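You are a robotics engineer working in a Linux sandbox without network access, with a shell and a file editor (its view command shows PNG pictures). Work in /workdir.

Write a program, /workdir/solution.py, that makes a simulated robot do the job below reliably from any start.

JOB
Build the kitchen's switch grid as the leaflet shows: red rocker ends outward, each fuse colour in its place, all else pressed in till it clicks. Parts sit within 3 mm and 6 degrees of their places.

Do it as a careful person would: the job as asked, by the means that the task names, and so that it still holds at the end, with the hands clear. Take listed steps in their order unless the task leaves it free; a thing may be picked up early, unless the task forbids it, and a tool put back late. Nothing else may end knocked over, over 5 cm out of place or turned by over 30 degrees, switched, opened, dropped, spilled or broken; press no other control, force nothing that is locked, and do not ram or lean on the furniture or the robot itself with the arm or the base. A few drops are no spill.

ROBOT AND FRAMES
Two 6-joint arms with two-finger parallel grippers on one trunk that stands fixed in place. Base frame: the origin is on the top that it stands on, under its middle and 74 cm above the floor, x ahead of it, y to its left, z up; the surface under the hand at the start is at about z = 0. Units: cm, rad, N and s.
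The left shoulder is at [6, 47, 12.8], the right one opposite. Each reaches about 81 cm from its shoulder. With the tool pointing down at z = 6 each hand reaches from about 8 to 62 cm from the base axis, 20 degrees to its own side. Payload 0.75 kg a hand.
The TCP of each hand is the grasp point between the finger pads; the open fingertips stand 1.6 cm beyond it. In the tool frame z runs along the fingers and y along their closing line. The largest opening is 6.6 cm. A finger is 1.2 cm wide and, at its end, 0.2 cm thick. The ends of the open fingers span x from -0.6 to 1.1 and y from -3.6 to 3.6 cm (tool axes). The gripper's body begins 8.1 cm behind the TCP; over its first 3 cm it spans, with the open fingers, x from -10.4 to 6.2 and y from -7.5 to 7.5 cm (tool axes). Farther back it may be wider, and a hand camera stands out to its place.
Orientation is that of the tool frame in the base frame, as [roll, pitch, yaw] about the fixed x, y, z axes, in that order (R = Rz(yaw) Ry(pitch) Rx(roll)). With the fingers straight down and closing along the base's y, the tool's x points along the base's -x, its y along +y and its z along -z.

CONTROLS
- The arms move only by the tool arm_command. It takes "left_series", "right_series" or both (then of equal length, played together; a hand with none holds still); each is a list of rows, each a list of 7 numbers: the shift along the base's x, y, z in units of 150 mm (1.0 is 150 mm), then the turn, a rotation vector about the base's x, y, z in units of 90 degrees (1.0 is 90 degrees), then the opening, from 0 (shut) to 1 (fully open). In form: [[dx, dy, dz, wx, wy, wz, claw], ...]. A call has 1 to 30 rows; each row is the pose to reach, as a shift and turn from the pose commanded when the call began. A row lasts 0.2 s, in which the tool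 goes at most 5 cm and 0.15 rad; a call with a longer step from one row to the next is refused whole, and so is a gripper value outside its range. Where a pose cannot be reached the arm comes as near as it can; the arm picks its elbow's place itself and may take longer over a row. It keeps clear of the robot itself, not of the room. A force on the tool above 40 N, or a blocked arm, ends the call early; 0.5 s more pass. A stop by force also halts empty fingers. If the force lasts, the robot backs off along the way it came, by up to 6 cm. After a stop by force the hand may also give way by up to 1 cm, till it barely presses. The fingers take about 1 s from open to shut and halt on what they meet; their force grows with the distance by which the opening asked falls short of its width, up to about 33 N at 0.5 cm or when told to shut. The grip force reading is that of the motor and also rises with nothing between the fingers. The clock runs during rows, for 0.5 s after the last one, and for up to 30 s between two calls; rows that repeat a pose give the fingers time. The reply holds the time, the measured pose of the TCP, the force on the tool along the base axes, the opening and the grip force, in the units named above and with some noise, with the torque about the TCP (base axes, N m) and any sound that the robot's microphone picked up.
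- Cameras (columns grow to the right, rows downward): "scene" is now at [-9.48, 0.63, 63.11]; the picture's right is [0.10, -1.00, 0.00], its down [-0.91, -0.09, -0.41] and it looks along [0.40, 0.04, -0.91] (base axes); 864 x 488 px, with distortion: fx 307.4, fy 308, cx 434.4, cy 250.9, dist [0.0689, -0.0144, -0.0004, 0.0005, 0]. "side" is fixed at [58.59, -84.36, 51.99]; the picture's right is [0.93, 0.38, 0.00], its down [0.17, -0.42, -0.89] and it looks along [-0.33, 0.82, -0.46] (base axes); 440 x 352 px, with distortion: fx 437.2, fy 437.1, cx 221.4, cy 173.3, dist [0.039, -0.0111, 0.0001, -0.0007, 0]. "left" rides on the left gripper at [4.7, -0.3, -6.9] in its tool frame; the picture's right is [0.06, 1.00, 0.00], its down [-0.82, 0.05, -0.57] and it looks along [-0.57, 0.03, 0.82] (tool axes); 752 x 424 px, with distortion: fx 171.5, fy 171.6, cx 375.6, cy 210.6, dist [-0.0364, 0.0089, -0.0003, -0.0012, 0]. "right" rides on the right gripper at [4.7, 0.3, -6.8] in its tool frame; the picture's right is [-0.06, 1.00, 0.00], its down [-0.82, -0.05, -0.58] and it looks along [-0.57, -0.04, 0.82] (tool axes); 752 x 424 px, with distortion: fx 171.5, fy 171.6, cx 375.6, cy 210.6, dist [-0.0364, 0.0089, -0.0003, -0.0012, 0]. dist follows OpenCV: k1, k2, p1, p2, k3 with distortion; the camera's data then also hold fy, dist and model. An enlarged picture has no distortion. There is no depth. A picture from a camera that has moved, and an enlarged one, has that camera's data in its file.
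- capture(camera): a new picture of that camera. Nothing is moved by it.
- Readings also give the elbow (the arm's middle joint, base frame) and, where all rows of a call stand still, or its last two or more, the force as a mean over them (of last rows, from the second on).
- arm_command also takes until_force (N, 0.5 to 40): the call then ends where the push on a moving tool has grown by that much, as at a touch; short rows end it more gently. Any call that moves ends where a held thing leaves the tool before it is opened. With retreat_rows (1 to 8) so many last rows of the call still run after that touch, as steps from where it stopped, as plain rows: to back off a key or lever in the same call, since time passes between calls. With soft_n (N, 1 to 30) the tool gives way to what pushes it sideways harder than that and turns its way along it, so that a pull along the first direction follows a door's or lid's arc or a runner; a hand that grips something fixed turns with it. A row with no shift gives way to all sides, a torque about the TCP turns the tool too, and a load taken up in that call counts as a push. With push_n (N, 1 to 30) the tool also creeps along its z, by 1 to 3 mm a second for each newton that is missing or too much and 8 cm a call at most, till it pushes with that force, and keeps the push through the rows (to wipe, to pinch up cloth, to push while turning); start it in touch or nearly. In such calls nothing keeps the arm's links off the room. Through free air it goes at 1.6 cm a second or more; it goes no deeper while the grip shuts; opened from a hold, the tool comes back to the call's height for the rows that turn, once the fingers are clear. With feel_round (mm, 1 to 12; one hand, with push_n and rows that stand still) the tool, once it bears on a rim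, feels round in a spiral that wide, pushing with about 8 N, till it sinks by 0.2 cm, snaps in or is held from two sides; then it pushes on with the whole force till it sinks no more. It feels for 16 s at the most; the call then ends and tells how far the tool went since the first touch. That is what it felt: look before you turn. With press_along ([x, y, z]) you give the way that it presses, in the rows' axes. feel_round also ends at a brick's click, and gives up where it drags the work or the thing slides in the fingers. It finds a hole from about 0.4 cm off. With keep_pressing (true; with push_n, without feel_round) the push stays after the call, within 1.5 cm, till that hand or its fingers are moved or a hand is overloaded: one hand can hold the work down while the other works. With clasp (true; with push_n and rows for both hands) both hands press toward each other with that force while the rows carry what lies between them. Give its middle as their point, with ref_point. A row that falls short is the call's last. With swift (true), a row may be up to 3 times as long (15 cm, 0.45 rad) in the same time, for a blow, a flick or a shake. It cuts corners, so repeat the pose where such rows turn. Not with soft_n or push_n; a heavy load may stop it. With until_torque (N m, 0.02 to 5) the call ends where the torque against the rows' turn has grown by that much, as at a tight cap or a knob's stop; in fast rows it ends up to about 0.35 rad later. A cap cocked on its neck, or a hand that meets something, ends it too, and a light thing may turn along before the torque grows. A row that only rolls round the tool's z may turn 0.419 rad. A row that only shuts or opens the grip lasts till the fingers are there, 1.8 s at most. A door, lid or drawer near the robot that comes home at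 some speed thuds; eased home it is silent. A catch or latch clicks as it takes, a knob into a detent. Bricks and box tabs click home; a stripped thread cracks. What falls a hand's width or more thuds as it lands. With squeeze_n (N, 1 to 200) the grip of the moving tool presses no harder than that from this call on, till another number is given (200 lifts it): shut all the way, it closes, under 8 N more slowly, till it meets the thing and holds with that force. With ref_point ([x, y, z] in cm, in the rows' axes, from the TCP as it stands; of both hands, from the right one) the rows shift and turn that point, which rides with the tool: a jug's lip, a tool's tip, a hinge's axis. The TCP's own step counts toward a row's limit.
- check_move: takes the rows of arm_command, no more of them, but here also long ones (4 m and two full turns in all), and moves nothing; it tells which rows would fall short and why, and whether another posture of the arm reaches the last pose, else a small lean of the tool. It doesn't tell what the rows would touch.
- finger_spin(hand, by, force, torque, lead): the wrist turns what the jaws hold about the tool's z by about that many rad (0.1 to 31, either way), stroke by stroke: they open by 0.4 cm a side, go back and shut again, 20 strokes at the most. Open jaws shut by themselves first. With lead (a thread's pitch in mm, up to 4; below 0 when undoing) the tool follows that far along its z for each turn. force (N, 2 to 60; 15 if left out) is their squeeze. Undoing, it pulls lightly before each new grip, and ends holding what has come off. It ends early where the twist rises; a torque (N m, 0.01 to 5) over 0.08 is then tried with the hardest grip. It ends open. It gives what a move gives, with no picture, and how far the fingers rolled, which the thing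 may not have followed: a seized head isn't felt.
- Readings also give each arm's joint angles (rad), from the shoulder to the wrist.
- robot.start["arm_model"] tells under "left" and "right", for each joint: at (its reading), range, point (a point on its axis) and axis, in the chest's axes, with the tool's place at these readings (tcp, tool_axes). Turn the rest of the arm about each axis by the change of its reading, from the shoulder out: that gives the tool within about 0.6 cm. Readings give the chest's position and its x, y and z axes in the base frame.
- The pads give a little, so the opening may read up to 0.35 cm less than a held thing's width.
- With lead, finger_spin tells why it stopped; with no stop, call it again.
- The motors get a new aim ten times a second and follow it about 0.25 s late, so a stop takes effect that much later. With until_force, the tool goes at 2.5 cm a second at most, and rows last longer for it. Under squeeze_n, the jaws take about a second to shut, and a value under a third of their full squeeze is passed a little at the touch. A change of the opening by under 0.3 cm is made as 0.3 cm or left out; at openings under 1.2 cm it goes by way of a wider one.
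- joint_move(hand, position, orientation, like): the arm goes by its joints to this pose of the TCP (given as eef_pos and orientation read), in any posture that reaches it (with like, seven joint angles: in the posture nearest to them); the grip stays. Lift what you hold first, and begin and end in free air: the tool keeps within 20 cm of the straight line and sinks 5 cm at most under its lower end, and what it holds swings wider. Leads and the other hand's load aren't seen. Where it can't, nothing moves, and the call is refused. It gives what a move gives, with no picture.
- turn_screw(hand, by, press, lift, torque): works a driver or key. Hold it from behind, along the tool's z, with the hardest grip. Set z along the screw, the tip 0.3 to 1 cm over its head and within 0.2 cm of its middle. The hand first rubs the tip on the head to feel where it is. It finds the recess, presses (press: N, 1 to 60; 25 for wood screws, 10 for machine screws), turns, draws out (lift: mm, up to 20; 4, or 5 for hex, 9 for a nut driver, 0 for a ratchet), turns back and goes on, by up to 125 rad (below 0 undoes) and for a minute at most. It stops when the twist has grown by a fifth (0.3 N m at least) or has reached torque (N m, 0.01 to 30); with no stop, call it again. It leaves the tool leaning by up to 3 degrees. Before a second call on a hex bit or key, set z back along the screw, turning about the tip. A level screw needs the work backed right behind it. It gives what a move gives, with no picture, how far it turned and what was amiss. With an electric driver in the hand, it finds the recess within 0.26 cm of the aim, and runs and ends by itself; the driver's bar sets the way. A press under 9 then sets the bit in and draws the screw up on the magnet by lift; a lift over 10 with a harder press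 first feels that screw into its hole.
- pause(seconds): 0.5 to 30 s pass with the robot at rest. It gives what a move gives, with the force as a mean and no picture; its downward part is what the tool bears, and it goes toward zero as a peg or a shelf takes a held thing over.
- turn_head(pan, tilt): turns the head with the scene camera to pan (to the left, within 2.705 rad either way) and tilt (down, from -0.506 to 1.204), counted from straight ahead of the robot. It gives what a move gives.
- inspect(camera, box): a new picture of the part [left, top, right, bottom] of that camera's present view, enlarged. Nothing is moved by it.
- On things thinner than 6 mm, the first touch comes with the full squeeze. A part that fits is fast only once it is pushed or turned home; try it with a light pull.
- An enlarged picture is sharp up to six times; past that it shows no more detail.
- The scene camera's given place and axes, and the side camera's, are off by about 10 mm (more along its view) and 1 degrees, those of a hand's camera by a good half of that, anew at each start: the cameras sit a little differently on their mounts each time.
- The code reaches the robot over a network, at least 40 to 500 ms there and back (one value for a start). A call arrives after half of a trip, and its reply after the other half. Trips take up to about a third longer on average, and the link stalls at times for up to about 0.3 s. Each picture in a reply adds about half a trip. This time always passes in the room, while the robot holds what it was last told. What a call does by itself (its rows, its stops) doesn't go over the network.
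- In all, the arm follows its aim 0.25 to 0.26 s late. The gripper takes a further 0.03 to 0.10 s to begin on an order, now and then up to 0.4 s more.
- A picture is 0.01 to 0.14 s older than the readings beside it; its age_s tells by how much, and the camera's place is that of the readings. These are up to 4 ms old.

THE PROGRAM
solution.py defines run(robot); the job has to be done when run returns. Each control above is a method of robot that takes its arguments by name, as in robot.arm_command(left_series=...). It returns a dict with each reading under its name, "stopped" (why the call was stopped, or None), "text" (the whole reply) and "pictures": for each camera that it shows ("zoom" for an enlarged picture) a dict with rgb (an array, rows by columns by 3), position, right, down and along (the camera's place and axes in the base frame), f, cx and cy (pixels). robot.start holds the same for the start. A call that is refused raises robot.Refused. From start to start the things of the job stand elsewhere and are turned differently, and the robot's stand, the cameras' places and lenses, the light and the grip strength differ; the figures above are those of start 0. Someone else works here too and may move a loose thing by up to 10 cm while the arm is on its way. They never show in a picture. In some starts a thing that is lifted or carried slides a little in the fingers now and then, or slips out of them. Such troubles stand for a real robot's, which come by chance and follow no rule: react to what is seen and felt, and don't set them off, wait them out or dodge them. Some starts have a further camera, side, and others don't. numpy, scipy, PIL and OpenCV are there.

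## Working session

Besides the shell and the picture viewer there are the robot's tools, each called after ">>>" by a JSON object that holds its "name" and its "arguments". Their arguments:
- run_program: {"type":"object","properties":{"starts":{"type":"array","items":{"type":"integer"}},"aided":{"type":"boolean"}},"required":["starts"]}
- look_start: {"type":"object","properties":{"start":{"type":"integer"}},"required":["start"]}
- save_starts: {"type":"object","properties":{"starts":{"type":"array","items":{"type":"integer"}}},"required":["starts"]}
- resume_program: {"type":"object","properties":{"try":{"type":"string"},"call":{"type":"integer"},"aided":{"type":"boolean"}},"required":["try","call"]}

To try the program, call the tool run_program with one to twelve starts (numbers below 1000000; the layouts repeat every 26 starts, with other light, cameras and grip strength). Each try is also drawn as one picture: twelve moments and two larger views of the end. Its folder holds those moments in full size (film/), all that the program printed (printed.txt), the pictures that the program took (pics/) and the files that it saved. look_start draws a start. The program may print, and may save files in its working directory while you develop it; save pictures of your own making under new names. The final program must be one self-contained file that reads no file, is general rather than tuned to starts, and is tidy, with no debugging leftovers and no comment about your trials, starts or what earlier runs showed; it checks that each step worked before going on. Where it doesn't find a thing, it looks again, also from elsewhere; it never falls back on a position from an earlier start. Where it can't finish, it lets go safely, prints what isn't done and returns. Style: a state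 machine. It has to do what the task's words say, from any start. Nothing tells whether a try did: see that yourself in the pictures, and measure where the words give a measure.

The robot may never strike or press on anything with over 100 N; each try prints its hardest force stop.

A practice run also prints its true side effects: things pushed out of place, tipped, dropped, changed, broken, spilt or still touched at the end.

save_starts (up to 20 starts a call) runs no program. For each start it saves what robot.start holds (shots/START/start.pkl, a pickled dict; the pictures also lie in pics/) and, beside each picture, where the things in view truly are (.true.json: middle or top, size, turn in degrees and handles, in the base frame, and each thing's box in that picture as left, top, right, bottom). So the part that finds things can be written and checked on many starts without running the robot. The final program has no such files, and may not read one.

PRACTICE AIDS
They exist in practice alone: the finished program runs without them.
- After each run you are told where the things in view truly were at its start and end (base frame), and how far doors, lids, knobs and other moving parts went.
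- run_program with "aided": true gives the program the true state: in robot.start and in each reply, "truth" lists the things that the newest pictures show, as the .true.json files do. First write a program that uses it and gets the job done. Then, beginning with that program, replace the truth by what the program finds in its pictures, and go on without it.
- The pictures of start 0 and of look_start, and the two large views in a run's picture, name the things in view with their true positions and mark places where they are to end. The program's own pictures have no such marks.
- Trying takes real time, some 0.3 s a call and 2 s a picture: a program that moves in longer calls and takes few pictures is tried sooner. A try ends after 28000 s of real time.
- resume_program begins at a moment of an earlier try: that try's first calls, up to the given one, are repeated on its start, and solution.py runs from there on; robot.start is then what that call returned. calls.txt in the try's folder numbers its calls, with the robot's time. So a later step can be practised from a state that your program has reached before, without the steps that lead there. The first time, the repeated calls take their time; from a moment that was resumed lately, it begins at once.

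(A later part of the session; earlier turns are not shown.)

```bash
cd /workdir && sed -n 1,260p src/i_job.py
```

```text
# ---------------------------------------------------------------- the job

HOUSING_PLAY = np.diag([0.3, 0.3, 0.02, 0.002, 0.002, 0.02]) ** 2
IN_FINGERS = np.array([0.2, 0.07, 0.2, 0.02, 0.04, 0.02])     # how far a part may sit from where it was gripped
SLIDES = [*(pose(way * axis) for axis in (EX, EZ) for way in (-0.35, 0.35)), *(turn(EY, angle) for angle in (-0.35, -0.15, 0.15, 0.35))]
DITHER = 0.12 * np.array([0 * EX, 0 * EX, 0 * EX, EX, EY, -EX, -EY])


class Job:
    """A state machine: each state is a method that does one step, checks it and returns the next state."""

    def __init__(self, robot):
        self.robot = robot
        self.arms = [Arm(robot, hand) for hand in ('left', 'right')]
        self.world = World(robot, self.arms)
        self.plan = self.lost_at = self.gripped = None
        self.after_trouble, self.visits = self.begin, collections.Counter()

    def step(self, state):
        """Runs a state and returns the next one, or None where too many have passed without a part going home."""
        self.visits[state.__name__] += 1
        if sum(self.visits.values()) > 200 or self.visits[self.after_trouble.__name__] > 12:
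            return None
        try:
            return state()
        except Exception as trouble:
            print(f'{state.__name__}: {trouble}')
            dev_trouble(trouble)  # dev
            return self.after_trouble

    # ------------------------------------------------------------ helpers

    @property
    def arm(self):
        return self.plan.arm

    def tip_for(self, height=0.0):
        """The pose of the tips that has the held part this high over its goal."""
        return raised(self.plan.goal, height) @ inv(self.arm.held.T)

    def place_of_foot(self):
        """How far the held part's foot is from where it is to end."""
        foot = (0, 0, self.arm.held.shape.low[2])
        return apply(self.arm.tip @ self.arm.held.T, foot) - apply(self.plan.goal, foot)

    def travel(self, arm, goal, opening=None):
        for other in self.arms:
            if other is not arm:
                self.park(other)
        way = way_to(arm, self.world.relief(), goal)
        if opening is not None:
            arm.claw = min(opening / arm.FULL_OPENING, 1.0)
        try:
            arm.move(*way, pace=arm.FAST)
        except Trouble:
            self.world.fumbles.append(goal)
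            raise

    def park(self, arm):
        rest = pointing_down(24, 45 * arm.side, 24)
        if gap(arm.tip, rest)[0] > 4:
            arm.move(*(way_to(arm, self.world.relief(), rest) if self.world.stands else [rest]), pace=arm.FAST)

    def look(self, arm, point, zoom=1.8):
        view = arm.look(apply(inv(arm.tip), point), zoom)
        self.world.orient(arm, view, self.world.landmarks())
        return view

    def still_holds(self):
        """Tells whether the part is between the fingers, and notes where it fell if not."""
        arm, held = self.arm, self.arm.held
        if arm.width < 0.6:
            arm.held, self.lost_at = None, arm.tip[:3, 3] * (1, 1, 0)
            if held.kind in World.LARGE:
                T = arm.tip @ held.T
                self.world.add(Thing(held.kind, level(*T[:2, 3], 2.5, heading(T))))
        return arm.held is not None

    def check_hold(self, view):
        """Measures how the part sits in the fingers, and tells whether that is as planned."""
        arm, held, grip = self.arm, self.arm.held, self.plan.grip
        if not self.still_holds():
            raise Trouble(f'the {held.kind} has slipped out')
        others = [arm.in_view()[0], *self.world.landmarks(), *self.world.loose]
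        axes = np.kron(np.eye(2), arm.tip[:3, :3])
        give = axes @ np.diag(IN_FINGERS ** -2) @ axes.T

        def fitted(T):
            return Fit(view, [(held.shape, arm.tip @ T)], arm.tip @ T, others, (9, 6, 3, 2), give, 500)

        fit = fitted(self.gripped)
        first = fit.support  # dev
        if fit.support < 0.45 or gap(fit.T, arm.tip @ self.gripped)[1] > 0.04:
            slid = max((fitted(slide @ self.gripped) for slide in SLIDES), key=lambda f: f.support)
            if slid.support > 1.2 * fit.support + 0.05:
                fit = fitted(inv(arm.tip) @ slid.T)
                self.gripped = inv(arm.tip) @ fit.T
        print('    hold sup %.2f (%.2f) n %d' % (fit.support, first, fit.count), (offset(inv(arm.tip) @ fit.T, held.T) * (10, 10, 10, 57, 57, 57)).round(1))  # dev
        dev_picture(view, [(held.shape, fit.T), *self.world.landmarks()], others[:1], 'hold')  # dev
        seen = fit.support > (0.1 if held.kind in FUSES else 0.19)
        if seen:
            arm.held = Thing(held.kind, inv(arm.tip) @ fit.T, held.sure)
        if seen and len(kin_of(held.kind)) > 1 and not held.sure:
            known = identified(view, Sighting(view, held.kind, fit.T, others, 0.2, 4 * give), others, Thing(held.kind, fit.T))
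            if known.kind != held.kind or gap(known.T, fit.T)[1] > 1:
                self.gripped = inv(arm.tip) @ known.T
                arm.held = Thing(known.kind, self.gripped)
            arm.held.sure = known.sure
        distance, angle = gap(inv(arm.held.T), grip.T)
        if seen and arm.held.kind == held.kind and distance < 0.55 and angle < 0.2:
            return True
        self.plan.grip = grip.changed(inv(arm.held.T), seen and inv(arm.held.T)[2, 2] < -0.75)
        return False

    def sight_seat(self, view):
        """Corrects the goal by the housing as this view shows it, and tells whether it does."""
        world, plan = self.world, self.plan
        if plan.seat.kind in World.LARGE:
            world.orient(self.arm, view, [thing for thing in world.large.values() if thing is not world.housing])
        motion = world.orient(self.arm, view, [world.housing, *world.seated()], HOUSING_PLAY)
        if motion is not None:
            T = motion @ world.housing.T
            print('    housing', (offset(T, world.housing.T) * (10, 10, 10, 57, 57, 57)).round(1))  # dev
            plan.goal, world.housing.T = plan.seat.nearest(T, plan.goal), level(*T[:2, 3], 0, heading(T))
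        return motion is not None

    def seat_view(self, height):
        """A view of the point this high over the goal, wide enough to show the housing too."""
        point, kind = apply(inv(self.arm.tip), raised(self.plan.goal, height)[:3, 3]), self.plan.seat.kind
        return self.arm.look(point, 1.3 if kind in ('grommet', *World.LARGE) else 1.8)

    def peck(self, shift):
        """Lowers the part lightly onto its seat, and tells whether it enters."""
        arm, seat = self.arm, self.plan.seat
        for deeper in (0.5, 0.95):
            arm.move(shifted(self.tip_for(seat.depth - deeper), shift), force=-2.0 * EZ, pace=arm.SLOW)
            *aside, height = self.place_of_foot()
            print('    peck', deeper, (self.place_of_foot() * 10 - (0, 0, 10 * seat.depth)).round(1), arm.force)  # dev
            if height < max(seat.depth - 0.5, seat.depth / 2):
                return True
            if arm.force[2] > 6 and np.hypot(*aside) > 0.12:
                break
        return False

    def push(self, goal, most):
        """Pushes straight down at a pose of the tips, harder and harder, till something clicks or goes amiss."""
        arm, force, more = self.arm, 0.0, 7.0
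        with contextlib.suppress(Trouble):
            while not arm.clicked and more > 1.5 and force < most:
                force += more
                arm.move(goal, force=-force * EZ, pace=arm.SLOW)
                print('    push %d' % force, (offset(arm.tip, goal) * (10, 10, 10, 57, 57, 57)).round(1), arm.force, arm.width)  # dev
                *aside, height = offset(arm.tip, goal)[:3]
                if np.hypot(*aside) > 0.45 or not -0.5 < height < self.plan.seat.play + (0.3 if force > 10 else 0.7):
                    break
                more = min(7.0, (most - np.linalg.norm(arm.force)) / 1.4)

    def let_go(self):
        """Opens the fingers as wide as there is room for, and draws them out."""
        arm, held = self.arm, self.arm.held
        relief = self.world.relief()
        if held.kind in World.LARGE:
            relief = Relief([(held.shape, arm.tip @ held.T)], relief.heights)
        openings = [round(min(arm.width + room, 6.6), 1) for room in (2.4, 1.6, 1.1, 0.7)]
        free = [opening for opening in openings if headroom(relief, arm.tip, finger_points(opening), 0.125) > -0.05]
        arm.held = None
        arm.move(arm.tip, arm.tip, (free + openings[-1:])[0], raised(backed(arm.tip, 1.0), 2.2), touching=True)

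    def lower(self):
        """Brings the held part down to its goal on the table, and leaves it there."""
        plan, arm = self.plan, self.arm
        arm.move(self.tip_for(0.6))
        arm.move(self.tip_for(), force=-1.5 * EZ, pace=arm.SLOW)
        print('    down', (offset(arm.tip, self.tip_for()) * (10, 10, 10, 57, 57, 57)).round(1), arm.force)  # dev
        part = Thing(arm.held.kind, pose((*(arm.tip @ arm.held.T)[:2, 3], plan.goal[2, 3]), plan.goal[:3, :3]), arm.held.sure)
        try:
            self.let_go()
        finally:
            self.world.add(part)

    def fill_seat(self):
        self.plan.seat.filled = True
        self.visits.clear()
        return self.choose

    # ------------------------------------------------------------ states: getting ready

    def begin(self):
        """Clears the view and maps the table; each new try is made with the head turned otherwise."""
        for arm in self.arms:
            self.park(arm)
        self.robot.turn_head(pan=0.08 * (self.visits['begin'] // 2) * (-1) ** self.visits['begin'], tilt=1.0)
        self.world.map_table()
        self.world.map_surroundings()
        self.world.survey()
        self.after_trouble = self.calibrate
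        return self.calibrate

    def calibrate(self):
        """Measures, from a few poses over the table, where each hand's camera and fingers truly are."""
        for arm in self.arms[::-1]:
            views, shift = [], 2.0 * (self.visits['calibrate'] - 1)
            for x, y, yaw, slant in ((26, 27, -0.3, 0), (24, 20, -1.8, 0.35), (24, 22, 0.7, -0.45), (21, 14, -0.6, 0)):
                self.travel(arm, pointing_down(x, (y + shift) * arm.side, 15, yaw * arm.side, slant), arm.FULL_OPENING)
                views.append(arm.look((0, 0, 4), 1.5))
            arm.find_fingers(views)
            oriented = 0
            for view in views:
                arm.calibration.travelled(1.5)
                oriented += self.world.orient(arm, view, self.world.landmarks()) is not None
            if oriented < 2:
                raise Trouble(f'the {arm.hand} camera does not show the boards')
        self.after_trouble = self.recover
        return self.choose

    # ------------------------------------------------------------ states: fetching a part

    def choose(self):
        """Picks the part to go on with, first one that lies on the housing, and plans its way."""
        if not self.world.open_seats():
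            return None
        parts = self.world.candidates()
        if not parts:
            return self.search
        for group, daring in itertools.product((list(filter(self.world.on_housing, parts)), parts), (0.0, 0.5, 1.0)):
            self.plan = None
            for part in group:
                if not self.plan or self.plan.cost > EASY:
                    self.plan = cheapest([self.plan, Planner(self.world, self.arms, part, daring).best()])
            if self.plan:
                return self.approach
        return self.look_closer

    def look_closer(self):
        """Looks at a part from above, where it cannot be taken as it was seen from afar or is to be taken from the side."""
        plan, parts = self.plan, self.world.candidates()
        if plan:
            part, arms, yaw = plan.part, [plan.arm], heading(plan.part.T @ plan.grip.T @ pose(R=DOWN))
        else:
            part, arms, yaw = parts[self.visits['look_closer'] % len(parts)], self.arms, self.visits['look_closer']
        yaws = yaw + self.world.missed(part) + np.array([0, 0.7, -0.7, 1.5, -1.5, 3])
        arm, tip = easiest(arms, self.world.relief(), part.middle, 5, yaws, 6.6)
        if arm:
            self.travel(arm, tip, 6.6)
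            self.examine(arm, part)
        part.measured = True
        return self.rethink(part, None) if plan else self.choose

    def examine(self, arm, part):
        if not self.world.examine(self.look(arm, part.middle, 1.3 if part.kind in World.LARGE else 1.8), part, arm.in_view()):
            self.world.misses.append(part.middle)
            part.sure = part.measured = False
            raise Trouble(f'the {part.kind} is not where it was')

    def rethink(self, part, hovering):
        """Plans anew for a part that has been looked at, and returns the state to go on with."""
        if all(seat.kind != part.kind for seat in self.world.open_seats()):
            return self.choose
```

```bash
cd /workdir && sed -n 260,510p src/i_job.py
```

```text
            return self.choose
        self.plan = next(filter(None, (Planner(self.world, self.arms, part, daring).best(hovering) for daring in (0.0, 0.5, 1.0))), None)
        return self.approach if self.plan else self.choose

    def approach(self):
        """Hovers over the part, takes a close look at it and adapts the plan to that."""
        plan, arm, part = self.plan, self.arm, self.plan.part
        dev_plan(plan)  # dev
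        if steepness(part.T @ plan.grip.T) < STEEP and not part.measured:
            return self.look_closer
        self.travel(arm, backed(part.T @ plan.grip.T, HOVER), plan.grip.opening)
        kind, before = part.kind, part.T
        self.examine(arm, part)
        distance, angle = gap(part.T, before)
        if part.kind == kind and distance < 0.35 and angle < 0.1:
            return self.grasp
        if self.rethink(part, arm) == self.choose:
            return self.choose
        goal = part.T @ self.plan.grip.T
        if not hovers_at(self.arm, goal):
            if self.visits['approach'] < 4 * (self.visits['grasp'] + 1):
                return self.approach
            self.travel(self.arm, backed(goal, HOVER), self.plan.grip.opening)
        dev_plan(self.plan)  # dev
        return self.grasp

    def grasp(self):
        """Takes the part, and checks by the opening that it is held as meant."""
        plan, arm, part, grip = self.plan, self.arm, self.plan.part, self.plan.grip
        goal, width = part.T @ grip.T, None
        self.world.fumbles.append(goal)
        part.measured = False
        arm.move(grip.opening, backed(goal, HOVER - 0.8))
        arm.move(backed(goal, OVERSHOOT))
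        print('    landed', (offset(inv(goal) @ arm.tip, np.eye(4)) * (10, 10, 10, 57, 57, 57)).round(1), arm.force)  # dev
        for _ in range(2):
            aside, across, deeper = apply(inv(goal), arm.tip[:3, 3])
            if deeper > -0.5 and max(abs(aside) / 0.25, abs(across) / 0.35, -deeper / 0.18, deeper / 0.25) > 1:
                arm.correct(backed(goal, OVERSHOOT * (deeper > 0)))
                print('    again ', (offset(inv(goal) @ arm.tip, np.eye(4)) * (10, 10, 10, 57, 57, 57)).round(1), arm.force)  # dev
        if apply(inv(goal), arm.tip[:3, 3])[2] > -0.4:
            arm.move(0.0, hold=1)
            width = arm.width
            print('    width %.2f of %.2f' % (arm.width, grip.width), (offset(inv(goal) @ arm.tip, np.eye(4)) * (10, 10, 10, 57, 57, 57)).round(1))  # dev
        if width is None or not (0.7 if grip.rough else grip.width - 0.4) < width < grip.width + 0.3:
            part.sure = False
            arm.move(grip.opening, backed(arm.tip, HOVER), touching=True)
            return self.choose
        self.world.fumbles.pop()
        self.world.remove(part)
        self.gripped = shifted(inv(grip.T), offset(inv(arm.tip) @ part.T, inv(grip.T))[:3] * (1, 0, 1))
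        arm.held = Thing(part.kind, self.gripped, part.sure)
        self.visits['replan'] = self.visits['line_up'] = 0
        return self.line_up if plan.seat else self.set_down

    def replan(self):
        """Finds a new way for the part that is in the hand; if there is none, it goes back where it was."""
        arm, grip, part = self.arm, self.plan.grip, Thing(self.arm.held.kind, self.plan.part.T)
        plans = (Planner(self.world, self.arms, part, daring).onward(arm, grip) for daring in (0.0, 0.5, 1.0))
        self.plan = next(filter(None, plans), Plan(0, arm, part, grip, part.T))
        dev_plan(self.plan)  # dev
        return self.line_up if self.plan.seat else self.set_down

    def set_down(self):
        """Puts the part on the table, to take it again in a better way."""
        self.travel(self.arm, self.tip_for(2.5))
        if not self.check_hold(self.look(self.arm, self.arm.tip[:3, 3], 1.6)) and self.visits['replan'] < 2:
            return self.replan
        self.lower()
        return self.choose

    # ------------------------------------------------------------ states: putting a part in

    def line_up(self):
        """Brings the part to just over its seat, stage by stage and by sight."""
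        plan, arm, seat = self.plan, self.arm, self.plan.seat
        if self.visits['line_up'] > 4:
            plan.grip = plan.grip.changed(inv(arm.held.T), False)
            return self.replan
        large, stages = seat.kind in World.LARGE, list(seat.stages)
        if large:
            self.travel(arm, beside(arm, self.world.relief(), self.tip_for(stages[0])))
            if not self.sight_seat(arm.look((0, 0, 0), 1.0)):
                raise Trouble('the housing is not where it was')
            arm.move(self.tip_for(stages[0]))
        else:
            self.travel(arm, self.tip_for(stages[0]))
        for looks in range(len(stages) + 3):
            view = self.seat_view(seat.depth)
            if not self.sight_seat(view) and not large and (looks == 0 or seat.kind != 'grommet'):
                raise Trouble('the housing is not where it was')
            if not self.check_hold(view):
                return self.replan
            print('    over', (offset(arm.tip @ arm.held.T, raised(plan.goal, stages[0])) * (10, 10, 10, 57, 57, 57)).round(1))  # dev
            in_line = np.hypot(*self.place_of_foot()[:2]) < 0.3 and gap(arm.tip, self.tip_for())[1] < (0.02 if large else 0.04)
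            if in_line and len(stages) == 1:
                break
            if len(stages) > 1 and (in_line or not large or looks > 1):
                stages.pop(0)
            arm.move(self.tip_for(stages[0]))
        return self.lay_plate if seat.kind == 'plate' else self.insert

    def insert(self):
        """Lowers the part into its seat; where it lands on the rim, it is lifted and aimed again."""
        arm, seat, bias = self.arm, self.plan.seat, np.zeros(3)
        arm.clicked = False
        for dither, coming in zip(DITHER, np.roll(DITHER, -1, 0)):
            if self.peck(bias + dither):
                return self.push_home
            bias -= 0.5 * (self.place_of_foot() - dither) * (1, 1, 0)
            arm.move(shifted(self.tip_for(seat.stages[-1]), bias + coming))
        if self.visits['line_up'] > 2:
            arm.feel_round(4, 8)
            print('    felt', (self.place_of_foot() * 10 - (0, 0, 10 * seat.depth)).round(1), arm.force)  # dev
            if self.place_of_foot()[2] < max(seat.depth - 0.5, seat.depth / 2):
                return self.push_home
            arm.move(raised(arm.tip, 1.0), touching=True)
        return self.line_up

    def push_home(self):
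        """Pushes the part in with the fingers that hold it; only the fuse carriers go in without a click."""
        arm, seat = self.arm, self.plan.seat
        self.push(self.tip_for(), 7 if seat.kind in FUSES else 37)
        height = self.place_of_foot()[2]
        if not -0.45 < height < seat.play and not (arm.clicked and height < 1.0):
            arm.move(raised(arm.tip, max(seat.depth + 0.6 - height, 0.5)), touching=True)
            return self.line_up
        self.visits['press'] = 0
        self.let_go()
        return self.fill_seat() if arm.clicked else self.check_seat

    def lay_plate(self):
        """The fingers reach through the plate's windows, so it is only started on the bezels and then let fall."""
        arm, seat, bias = self.arm, self.plan.seat, np.zeros(3)
        arm.clicked = False
        for _ in range(6):
            arm.move(shifted(self.tip_for(seat.depth - 0.45), bias), force=-2.0 * EZ, pace=arm.SLOW)
            print('    peck', (offset(arm.tip @ arm.held.T, raised(self.plan.goal, seat.depth)) * (10, 10, 10, 57, 57, 57)).round(1), arm.force)  # dev
            miss = self.place_of_foot() * (1, 1, 0)
            if np.linalg.norm(miss) < 0.09:
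                break
            bias -= 0.5 * miss
            arm.move(shifted(self.tip_for(seat.stages[-1]), bias))
        if np.linalg.norm(miss) >= 0.09 or self.visits['lay_plate'] % 2 == 0:
            arm.feel_round(3, 8)
            print('    felt', (offset(arm.tip @ arm.held.T, raised(self.plan.goal, seat.depth)) * (10, 10, 10, 57, 57, 57)).round(1), arm.force)  # dev
        self.visits['press'] = 0
        self.let_go()
        return self.check_seat

    def check_seat(self):
        """Looks whether a part that has not clicked is in its seat, and if so how it is to go on."""
        plan, arm, seat, world = self.plan, self.arm, self.plan.seat, self.world
        view = self.seat_view(0)
        self.sight_seat(view)
        others, spread = [*arm.in_view(), *world.landmarks()], (0.2, 0.2, 0.3, 0.04, 0.04, 0.04)
        part = max((Sighting(view, seat.kind, raised(plan.goal, height), others, 0.3, spread) for height in (0.1, 0.5, 0.9)), key=lambda s: s.score)
        step = offset(part.T, plan.goal)
        print('    seat sup %.2f q%.2f' % (part.fit.support, part.quality), (step * (10, 10, 10, 57, 57, 57)).round(1))  # dev
        dev_picture(view, [part], others, 'seat')  # dev
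        seen = part.cover.share(FUSES[seat.kind]) > 0.35 if seat.kind in FUSES else part.fit.support > 0.2
        if not seen:
            self.lost_at = plan.goal[:3, 3] * (1, 1, 0)
            if seat.kind in World.LARGE:
                world.add(Thing(seat.kind, raised(plan.goal, seat.depth)))
            raise Trouble(f'the {seat.kind} is not in its seat')
        if np.hypot(*step[:2]) < 0.4 and step[2] < seat.play + 0.15 and lean(part.T) < 0.12:
            if seat.kind in FUSES or (self.visits['press'] >= 2 and self.visits['check_seat'] > 8):
                return self.fill_seat()
            if self.visits['press'] < 2:
                return self.press
        world.add(Thing(seat.kind, part.T, True))
        return self.choose

    def press(self):
        """Presses the part home with the shut fingers, the second time as hard as the arm allows."""
        plan, arm, kind = self.plan, self.arm, self.plan.seat.kind
        point = {'switch': (0, -1.45, BEZEL_TOP), 'holder': (0, 1.08, BEZEL_TOP)}.get(kind, (0, 0, SHAPES[kind].high[2]))
        yaws = heading(plan.goal) + np.pi * (np.round((heading(arm.tip @ pose(R=DOWN)) - heading(plan.goal)) / np.pi) + np.arange(2))
        _, goal = easiest([arm], self.world.relief(), apply(plan.goal, point), 0, yaws, 0.0)
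        goal = pose(apply(plan.goal, point), (arm.tip if goal is None else goal)[:3, :3])
        goal = raised(goal, 0.5 * abs(goal[2, 0]))
        arm.move(raised(arm.tip, 0.5), 0.0, raised(goal, 3.2))
        arm.settle(raised(goal, 1.3), 0.2)
        self.push(goal, 37 if self.visits['press'] < 2 else 48)
        arm.move(raised(arm.tip, 3.0), 4.0, touching=True)
        return self.fill_seat() if arm.clicked else self.check_seat

    # ------------------------------------------------------------ states: after trouble, and at the end

    def recover(self):
        """Takes the hands out of the way and looks at everything again."""
        for arm in self.arms:
            if arm.tip[2, 3] < 12:
                arm.move(*([] if arm.held else [min(arm.width + 0.8, 6.6)]), raised(arm.tip, 3.5), touching=True)
            if arm.held:
                arm.move(0.0, hold=1)
                self.still_holds()
            self.park(arm)
        for thing in list(self.world.large.values()):
            if 'board' not in thing.kind and not self.world.follow(thing):
                print(f'the {thing.kind} is not to be seen')
        if any(arm.held for arm in self.arms):
            return self.replan
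        self.world.survey()
        return self.choose if self.lost_at is None else self.search

    def search(self):
        """Looks with the hands' cameras for parts that the scene camera does not show, first where one was lost."""
        world, housing = self.world, self.world.housing.T[:3, 3]
        points = [housing, housing + (12, 0, 0), *((x, y, 0) for y in (18, -18, 36, -36, 0) for x in (40, 18))]
        points, self.lost_at = points if self.lost_at is None else [self.lost_at, *points], None
        for point in np.array(points, float):
            arm, tip = easiest(self.arms, world.relief(), point, 15, self.visits['search'] - 1 + np.array([0, 0.8, -0.8, 3]), 6.6)
            if arm:
                self.travel(arm, tip, 6.6)
                world.adopt(world.parts_in(self.look(arm, point, 1.7), point[:2], (13, 13), arm.in_view(), True))
                if world.candidates():
                    return self.choose
        world.misses.clear()
        raise Trouble(f'no {world.open_seats()[0].kind} is to be found')

    def finish(self):
        """Puts back what is still in a hand, takes the hands away and tells what is not done."""
        for arm in self.arms:
                if arm.held:
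                    self.plan.goal = self.plan.part.T
                    self.travel(arm, self.tip_for(2.5))
                    self.lower()
                self.park(arm)
        missing = [seat.kind for seat in self.world.seats(False)]
        print('not in place: ' + ', '.join(missing) if missing else 'the switch grid is built')


def run(robot):
    cv2.setNumThreads(1)
    job = Job(robot)
    state = job.begin
    while state:
        state = job.step(state)
    job.finish()
```

```bash
cd /workdir && cat src/e_chain.py src/f_arm.py
```

```text
# ---------------------------------------------------------------- kinematics

def spin(axis, angles):
    """Rotations about the x, y or z axis (0, 1, 2) for an array of angles."""
    R = np.zeros(np.shape(angles) + (3, 3))
    a, b = (axis + 1) % 3, (axis + 2) % 3
    R[..., axis, axis] = 1
    R[..., a, a] = R[..., b, b] = np.cos(angles)
    R[..., b, a] = np.sin(angles)
    R[..., a, b] = -R[..., b, a]
    return R


def poses(positions, R):
    T = np.zeros(np.broadcast_shapes(np.shape(positions)[:-1], R.shape[:-2]) + (4, 4))
    T[..., :3, :3], T[..., :3, 3], T[..., 3, 3] = R, positions, 1
    return T


class Chain:
    """One arm's six joints: waist, shoulder, elbow, forearm roll, wrist and tool roll."""

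    AXES = (2, 1, 1, 0, 1, 0)
    TOOL = np.array([-EZ, EY, EX]).T

    def __init__(self, model, chest):
        real = [k for k, axis in enumerate(model['axis']) if np.any(axis)]
        at, limits, points, axes = (np.array(model[key])[real] for key in ('at', 'range', 'point', 'axis'))
        self.shoulder = points[1] + chest
        self.upper, self.fore, self.hand = np.linalg.norm(np.diff([*points[[1, 2, 4]], model['tcp']], axis=0), axis=1)
        q = self.angles(pose(model['tcp'] + chest, np.array(model['tool_axes']).T))
        signs = np.sign((self.joints(q)[0] * axes).sum(1))
        self.limits = np.sort(q[:, None] + signs[:, None] * (limits - at[:, None]), axis=1)

    def joints(self, q):
        """Each joint's axis and a point on it, and the tool's pose."""
        R, point, axes, points = np.eye(3), self.shoulder, [], []
        for angle, axis, length in zip(q, self.AXES, (0, self.upper, self.fore, 0, self.hand, 0)):
            R = R @ spin(axis, angle)
            axes.append(R[:, axis])
            points.append(point)
            point = point + length * R[:, 0]
        return np.array(axes), np.array(points), pose(point, R @ self.TOOL)

    def tool(self, q):
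        return self.joints(q)[2]

    def jacobian(self, q, point):
        """How each joint nudges a frame that rides with the tool at this point."""
        axes, points, _ = self.joints(q)
        return np.vstack([np.cross(axes, point - points).T, axes.T])

    def levers(self, q):
        """How far each joint lifts the hand's weight, in units of 30 cm per rad."""
        return self.jacobian(q, apply(self.tool(q), (-2, 0, -12)))[2] / 30

    def angles(self, T):
        """The joint angles for tool poses; the elbow is straight where they are out of reach."""
        x, y, z = np.moveaxis(T[..., :3, 3] - self.hand * T[..., :3, 2] - self.shoulder, -1, 0)
        waist, far = np.arctan2(y, x), np.sqrt(x * x + y * y + z * z)
        elbow = np.arccos(np.clip((far ** 2 - self.upper ** 2 - self.fore ** 2) / (2 * self.upper * self.fore), -1, 1))
        shoulder = -np.arctan2(z, np.hypot(x, y)) - np.arctan2(self.fore * np.sin(elbow), self.upper + self.fore * np.cos(elbow))
        M = spin(1, -shoulder - elbow) @ spin(2, -waist) @ T[..., :3, :3] @ self.TOOL.T
        return np.stack([waist, shoulder, elbow, np.arctan2(M[..., 1, 0], -M[..., 2, 0]),
                         np.arccos(np.clip(M[..., 0, 0], -1, 1)), np.arctan2(M[..., 0, 1], M[..., 0, 2])], -1)


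# ---------------------------------------------------------------- one arm with its camera

SHORT = 'out of reach'


class Trouble(Exception):
    """A step did not work out."""


def camera_pose(picture):
    axes = np.array([picture['right'], picture['down'], picture['along']]).T
    return pose(picture['position'], Rotation.from_matrix(axes).as_matrix())


def enlarge(robot, camera, whole, direction, f):
    """An enlarged picture of about this focal length, centred on a direction in the camera's axes."""
    size = np.array(whole['rgb'].shape[1::-1])
    half = size / 2 * min(whole['f'] / f, 1)
    middle = np.clip(whole['f'] * direction[:2] / max(direction[2], 0.1) + (whole['cx'], whole['cy']), half, size - half)
    return robot.inspect(camera=camera, box=[int(v) for v in (*(middle - half), *(middle + half))])['pictures']['zoom']


class Calibration:
    """A Kalman filter from joint readings to the true pose of the finger tips.

    It holds the joints' offsets, their yield under the hand's weight, their play, and nudges of base and tip."""

    TIP = pose((0.35, 0, 1.6))
    SPREAD = np.array([[0.02, 0.015, 0.015, 0.04, 0.04, 0.04], [1e-4, 0.006, 0.006, 0.012, 0.012, 1e-4],
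                       [0.002, 0.002, 0.002, 0.004, 0.004, 0.004], [1.5, 1.5, 0.2, 0.003, 0.003, 0.003],
                       [0.25, 0.1, 0.15, 0.012, 0.012, 0.012]])
    NOISE = np.array([0.02, 0.02, 0.02, 0.0015, 0.0015, 0.0015])

    def __init__(self, chain):
        self.chain = chain
        self.values = np.zeros((5, 6))
        self.covariance = np.diag(self.SPREAD.ravel() ** 2)

    def offsets(self, q):
        return self.values[0] + self.values[1] * self.chain.levers(q) + self.values[2]

    def tip(self, q):
        return nudged(np.eye(4), self.values[3]) @ self.chain.tool(q + self.offsets(q)) @ nudged(self.TIP, self.values[4])

    def rough_angles(self, tips):
        tools = inv(nudged(np.eye(4), self.values[3])) @ tips @ inv(nudged(self.TIP, self.values[4]))
        return self.chain.angles(tools) - self.values[0]

    def angles(self, tip):
        q = self.rough_angles(tip)
        return q + self.values[0] - self.offsets(q)

    def travelled(self, angle):
        """What was learnt about the play fades as the joints turn."""
        kept = np.ones((5, 6))
        kept[2] = np.exp(-0.05 - angle / 0.6)
        self.values *= kept
        kept = kept.ravel()
        self.covariance = self.covariance * np.outer(kept, kept) + np.diag((1 - kept ** 2) * self.SPREAD.ravel() ** 2)
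        self.covariance[[18, 19], [18, 19]] += angle * 0.015 ** 2

    def slopes(self, q, point):
        tip = self.tip(q)
        J = self.chain.jacobian(q + self.offsets(q), point - self.values[3, :3])
        base, hand = (np.block([[R, np.cross(R.T, point - origin).T], [np.zeros((3, 3)), R]])
                      for R, origin in ((np.eye(3), self.values[3, :3]), (tip[:3, :3], tip[:3, 3])))
        return np.hstack([J, J * self.chain.levers(q), J, base, hand])

    def doubt(self, q, point):
        H = self.slopes(q, point)
        return H @ self.covariance @ H.T

    def learn(self, q, mount, seen, information):
        """Takes in where a picture shows the camera to be."""
        information = information - information @ np.linalg.solve(information + np.diag(self.NOISE ** -2), information)
        start = self.values.copy()
        for _ in range(2):
            H = self.slopes(q, seen[:3, 3])
            gain = self.covariance @ H.T @ np.linalg.solve(information @ H @ self.covariance @ H.T + np.eye(6), information)
            miss = offset(seen, self.tip(q) @ mount) + H @ (self.values - start).ravel()
            self.values = start + (gain @ miss).reshape(5, 6)
        self.covariance = self.covariance - gain @ H @ self.covariance
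        self.covariance = (self.covariance + self.covariance.T) / 2


class Arm:
    """Moves the finger tips to poses in the world, allowing for the sag, friction and softness of the joints."""

    SAG = np.array([0, -0.007, -0.002, 0, -0.002, 0])
    SAG_BY_LEVER = np.array([0, 0.007, 0.0045, 0.016, 0.026, 0])
    FRICTION = np.array([0.005, 0.0088, 0.0078, 0.0026, 0.002, 0.0045])
    STIFFNESS = np.array([6500, 18500, 19000, 5000, 4500, 900])    # N cm per rad
    FULL_OPENING = 6.68
    FAST, CALM, SLOW = (8.0, 0.28), (3.0, 0.09), (0.8, 0.04)       # cm and rad a row

    def __init__(self, robot, hand):
        self.robot, self.hand, self.side = robot, hand, 1 if hand == 'left' else -1
        self.chain = Chain(robot.start['arm_model'][hand], np.array(robot.start['chest position']))
        self.calibration = Calibration(self.chain)
        self.read(robot.start)
        self.whole = robot.start['pictures'][hand]
        self.lens = inv(self.chain.tool(self.q)) @ camera_pose(self.whole)
        self.mount = inv(Calibration.TIP) @ self.lens
        self.cast = colour_cast(self.whole['rgb'])
        self.claw, self.held, self.clicked = 1.0, None, False
        self.forget_aim()

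    @property
    def tip(self):
        return self.calibration.tip(self.q)

    def read(self, reply):
        R = Rotation.from_euler('xyz', reply[self.hand + '_orientation']).as_matrix()
        self.q = self.chain.angles(pose(reply[self.hand + '_eef_pos'], R))
        self.width, self.force = reply[self.hand + '_grip_width'], np.array(reply[self.hand + '_ft_force'])

    def sag(self, q):
        return self.SAG + self.SAG_BY_LEVER * self.chain.levers(q)

    def yielding(self, q, force):
        return self.chain.jacobian(q, apply(self.chain.tool(q), Calibration.TIP[:3, 3]))[:3].T @ force / self.STIFFNESS

    def forget_aim(self):
        """The commanded pose is not reported, so it is estimated: here anew, and after each free move better."""
        self.aim = self.q + self.sag(self.q) + self.yielding(self.q, -self.force)
        self.aim_variance = np.full(6, 0.02 ** 2)

    def observe_aim(self, before):
        step = self.q - before
        lag = self.aim - self.q - self.sag(self.q)
        moved = np.abs(step) > 0.004
        miss = lag - np.where(moved, self.FRICTION * np.sign(step), np.clip(lag, -1.2 * self.FRICTION, 1.2 * self.FRICTION))
        self.aim_variance += (0.002 * min(np.abs(step).max(), 1.5)) ** 2 + 1e-7
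        gain = np.where(moved | (miss != 0), self.aim_variance / (self.aim_variance + 0.003 ** 2), 0)
        self.aim = self.aim - gain * miss
        self.aim_variance *= 1 - gain

    def can_reach(self, tips, margin=0.0):
        """Which tip poses keep the joints off their limits, the elbow bent, the wrist out of line and the arm off the mast."""
        q = self.calibration.rough_angles(tips)
        inside = (q > self.chain.limits[:, 0] + 0.08 + margin) & (q < self.chain.limits[:, 1] - 0.08 - margin)
        wrist, mast = (point - self.chain.shoulder[:2] for point in (backed(tips, self.chain.hand + 1.6)[..., :2, 3], MAST.middle[:2]))
        nearest = wrist * np.clip(wrist @ mast / (wrist * wrist).sum(-1), 0, 1)[..., None]
        clear = np.linalg.norm(nearest - mast, axis=-1) > 12 + 20 * margin
        return inside.all(-1) & (q[..., 2] > 0.25 + 2 * margin) & (q[..., 4] > 0.35 + margin) & (np.abs(q[..., 5]) < 2.9 - margin) & clear

    def stretch(self, a, b, pace):
        """Tool poses, one a row, from one set of joint angles to another; on a short way the tool keeps to a straight line."""
        start, end = self.chain.tool(a), self.chain.tool(b)
        distance, angle = gap(start, end)
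        for count in itertools.count(max(1, int(distance / pace[0]), int(np.abs(b - a).max() / 0.3))):
            shares = np.arange(count + 1) / count
            shares = shares * shares * (3 - 2 * shares) if pace == self.FAST else shares
            if distance < 22 and angle < (0.1 if pace == self.FAST else 0.5):
                way = [nudged(start, share * offset(end, start)) for share in shares]
            else:
                way = [self.chain.tool(a + share * (b - a)) for share in shares]
            if (np.array([gap(u, v) for u, v in zip(way, way[1:])]) < 1.45 * np.array(pace)).all():
                return way[1:]

    def move(self, *steps, pace=CALM, force=None, touching=False, hold=0):
        """Goes through steps, each a pose of the tips or an opening in cm; force is the push meant at the poses."""
        rows, aim, q, before = [], self.aim, self.q, self.q
        for step in steps:
            if np.ndim(step):
                goal = self.calibration.angles(step)
                target = goal + self.sag(goal) + self.FRICTION * np.tanh((goal - q) / 0.003)
                target += 0 if force is None else self.yielding(goal, force)
                target = np.where((np.abs(goal - q) < 0.0015) & (np.abs(target - aim) < self.FRICTION), aim, target)
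                rows += [(T, self.claw) for T in self.stretch(aim, target, pace)]
                aim, q = target, goal
            else:
                self.claw = min(step / self.FULL_OPENING, 1.0)
                rows.append((self.chain.tool(aim), self.claw))
        rows += rows[-1:] * (hold + (pace == self.FAST))
        try:
            self.play(rows, pace == self.FAST)
        finally:
            self.calibration.travelled(np.abs(self.q - before).max())
        if force is None and not touching:
            self.observe_aim(before)

    def correct(self, goal):
        """Goes to a pose again after friction has left the tips off it."""
        self.aim_variance += 0.004 ** 2
        self.move(goal)

    def settle(self, goal, tolerance):
        self.move(goal)
        for _ in range(2):
            if gap(self.tip, goal)[0] > tolerance:
                self.correct(goal)

    def command(self, series, **options):
        """Plays rows, listens for a part that clicks in or pops out, and tells what hindered the move, if anything."""
        reply = self.robot.arm_command(**{self.hand + '_series': series}, **options)
        self.read(reply)
        sounds = str(reply.get('heard'))
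        self.clicked = (self.clicked or 'snap' in sounds or 'click' in sounds) and 'pop' not in sounds
        if options.get('feel_round') or any(word in reply['text'] for word in ('heard', 'short', 'stopped')): print('   TEXT', ' | '.join(l for l in reply['text'].split('\n') if not l.startswith(('left', 'right', 'chest', 'head', 'time')))[:300])  # dev
        return reply['stopped'] or (SHORT if SHORT in reply['text'] else None)

    def play(self, rows, swift):
        while rows:
            start = self.chain.tool(self.aim)
            steps = [offset(T, start) for T, _ in rows[:30]]
            count = next((k for k, step in enumerate(steps) if np.linalg.norm(step[3:]) > 3.05), len(steps))
            count = next((k for k in range(1, count) if np.linalg.norm(steps[k][3:] - steps[k - 1][3:]) > 1), count)
            hindrance = self.command([[*(step[:3] / 15).tolist(), *(step[3:] / (np.pi / 2)).tolist(), float(claw)]
                                    for step, (_, claw) in zip(steps[:count], rows)], swift=swift)
            self.aim, rows = self.chain.angles(rows[count - 1][0]), rows[count:]
            if hindrance and (hindrance != SHORT or gap(self.chain.tool(self.q), self.chain.tool(self.aim))[0] > 2.0):
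                self.forget_aim()
                raise Trouble(f'the {self.hand} arm was hindered: {hindrance}')
            if hindrance:
                self.aim_variance += 0.02 ** 2

    def feel_round(self, reach_mm, push):
        """Rubs what is held round on a rim till it sinks in."""
        self.command([[0, 0, 0, 0, 0, 0, float(self.claw)]] * 2, feel_round=reach_mm, push_n=push, press_along=[0, 0, -1])
        self.forget_aim()

    def look(self, point=(0, 0, 3), zoom=2.0):
        """A view from the hand's camera, centred on a point in the tip frame."""
        picture = enlarge(self.robot, self.hand, self.whole, apply(inv(self.mount), point), zoom * self.whole['f'])
        self.q = self.chain.angles(camera_pose(picture) @ inv(self.lens))
        if self.cast is None:
            self.cast = colour_cast(picture['rgb'])
        view = View(picture, self.tip @ self.mount, np.ones(3) if self.cast is None else self.cast)
        view.q = self.q
        return view

    def in_view(self):
        """The fingers and what they hold, as (shape, pose) pairs."""
        held = [] if self.held is None else [(self.held.shape, self.tip @ self.held.T)]
        return [(fingers_shape(round(self.width, 2)), self.tip), *held]

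    def find_fingers(self, views):
        """Measures how the camera sits on the hand, from the outline of the open fingers near their ends."""
        shape, spread = Shape(fingers_shape(round(self.width, 2)).solids, 0.06), (3, 3, 3, 0.01, 0.01, 0.012)
        shape.edges = [column[shape.edges[0][:, 2] > -3.6] for column in shape.edges]
        shifts = itertools.product(np.linspace(-1.6, 1.6, 4), np.linspace(-1.8, 1.8, 5), np.linspace(-2, 2, 5))
        starts, found = [pose(shift) for shift in shifts], []
        for view in views:
            view.T = self.mount
        for view in views:
            T = max((Fit(view, [(shape, T)], T, (), (20, 12, 6, 3), spread, 200) for T in starts), key=lambda fit: fit.support).T
            found.append([Fit(other, [(shape, T)], T, (), (3, 2, 2), spread) for other in views])
            if np.mean([fit.support for fit in found[-1]]) > 0.55:
                break
        fits = max(found, key=lambda fits: sum(fit.support for fit in fits))
        step = np.median([offset(fit.T, np.eye(4)) for fit in fits], axis=0)
        print('fingers', self.hand, step.round(3), [round(float(np.mean([f.support for f in fs])), 2) for fs in found], np.ptp([f.T[:3, 3] for f in fits], axis=0).round(2))  # dev
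        if np.mean([fit.support for fit in fits]) < 0.35:
            raise Trouble(f'the {self.hand} camera does not show its fingers')
        self.mount = inv(nudged(np.eye(4), step)) @ self.mount
```

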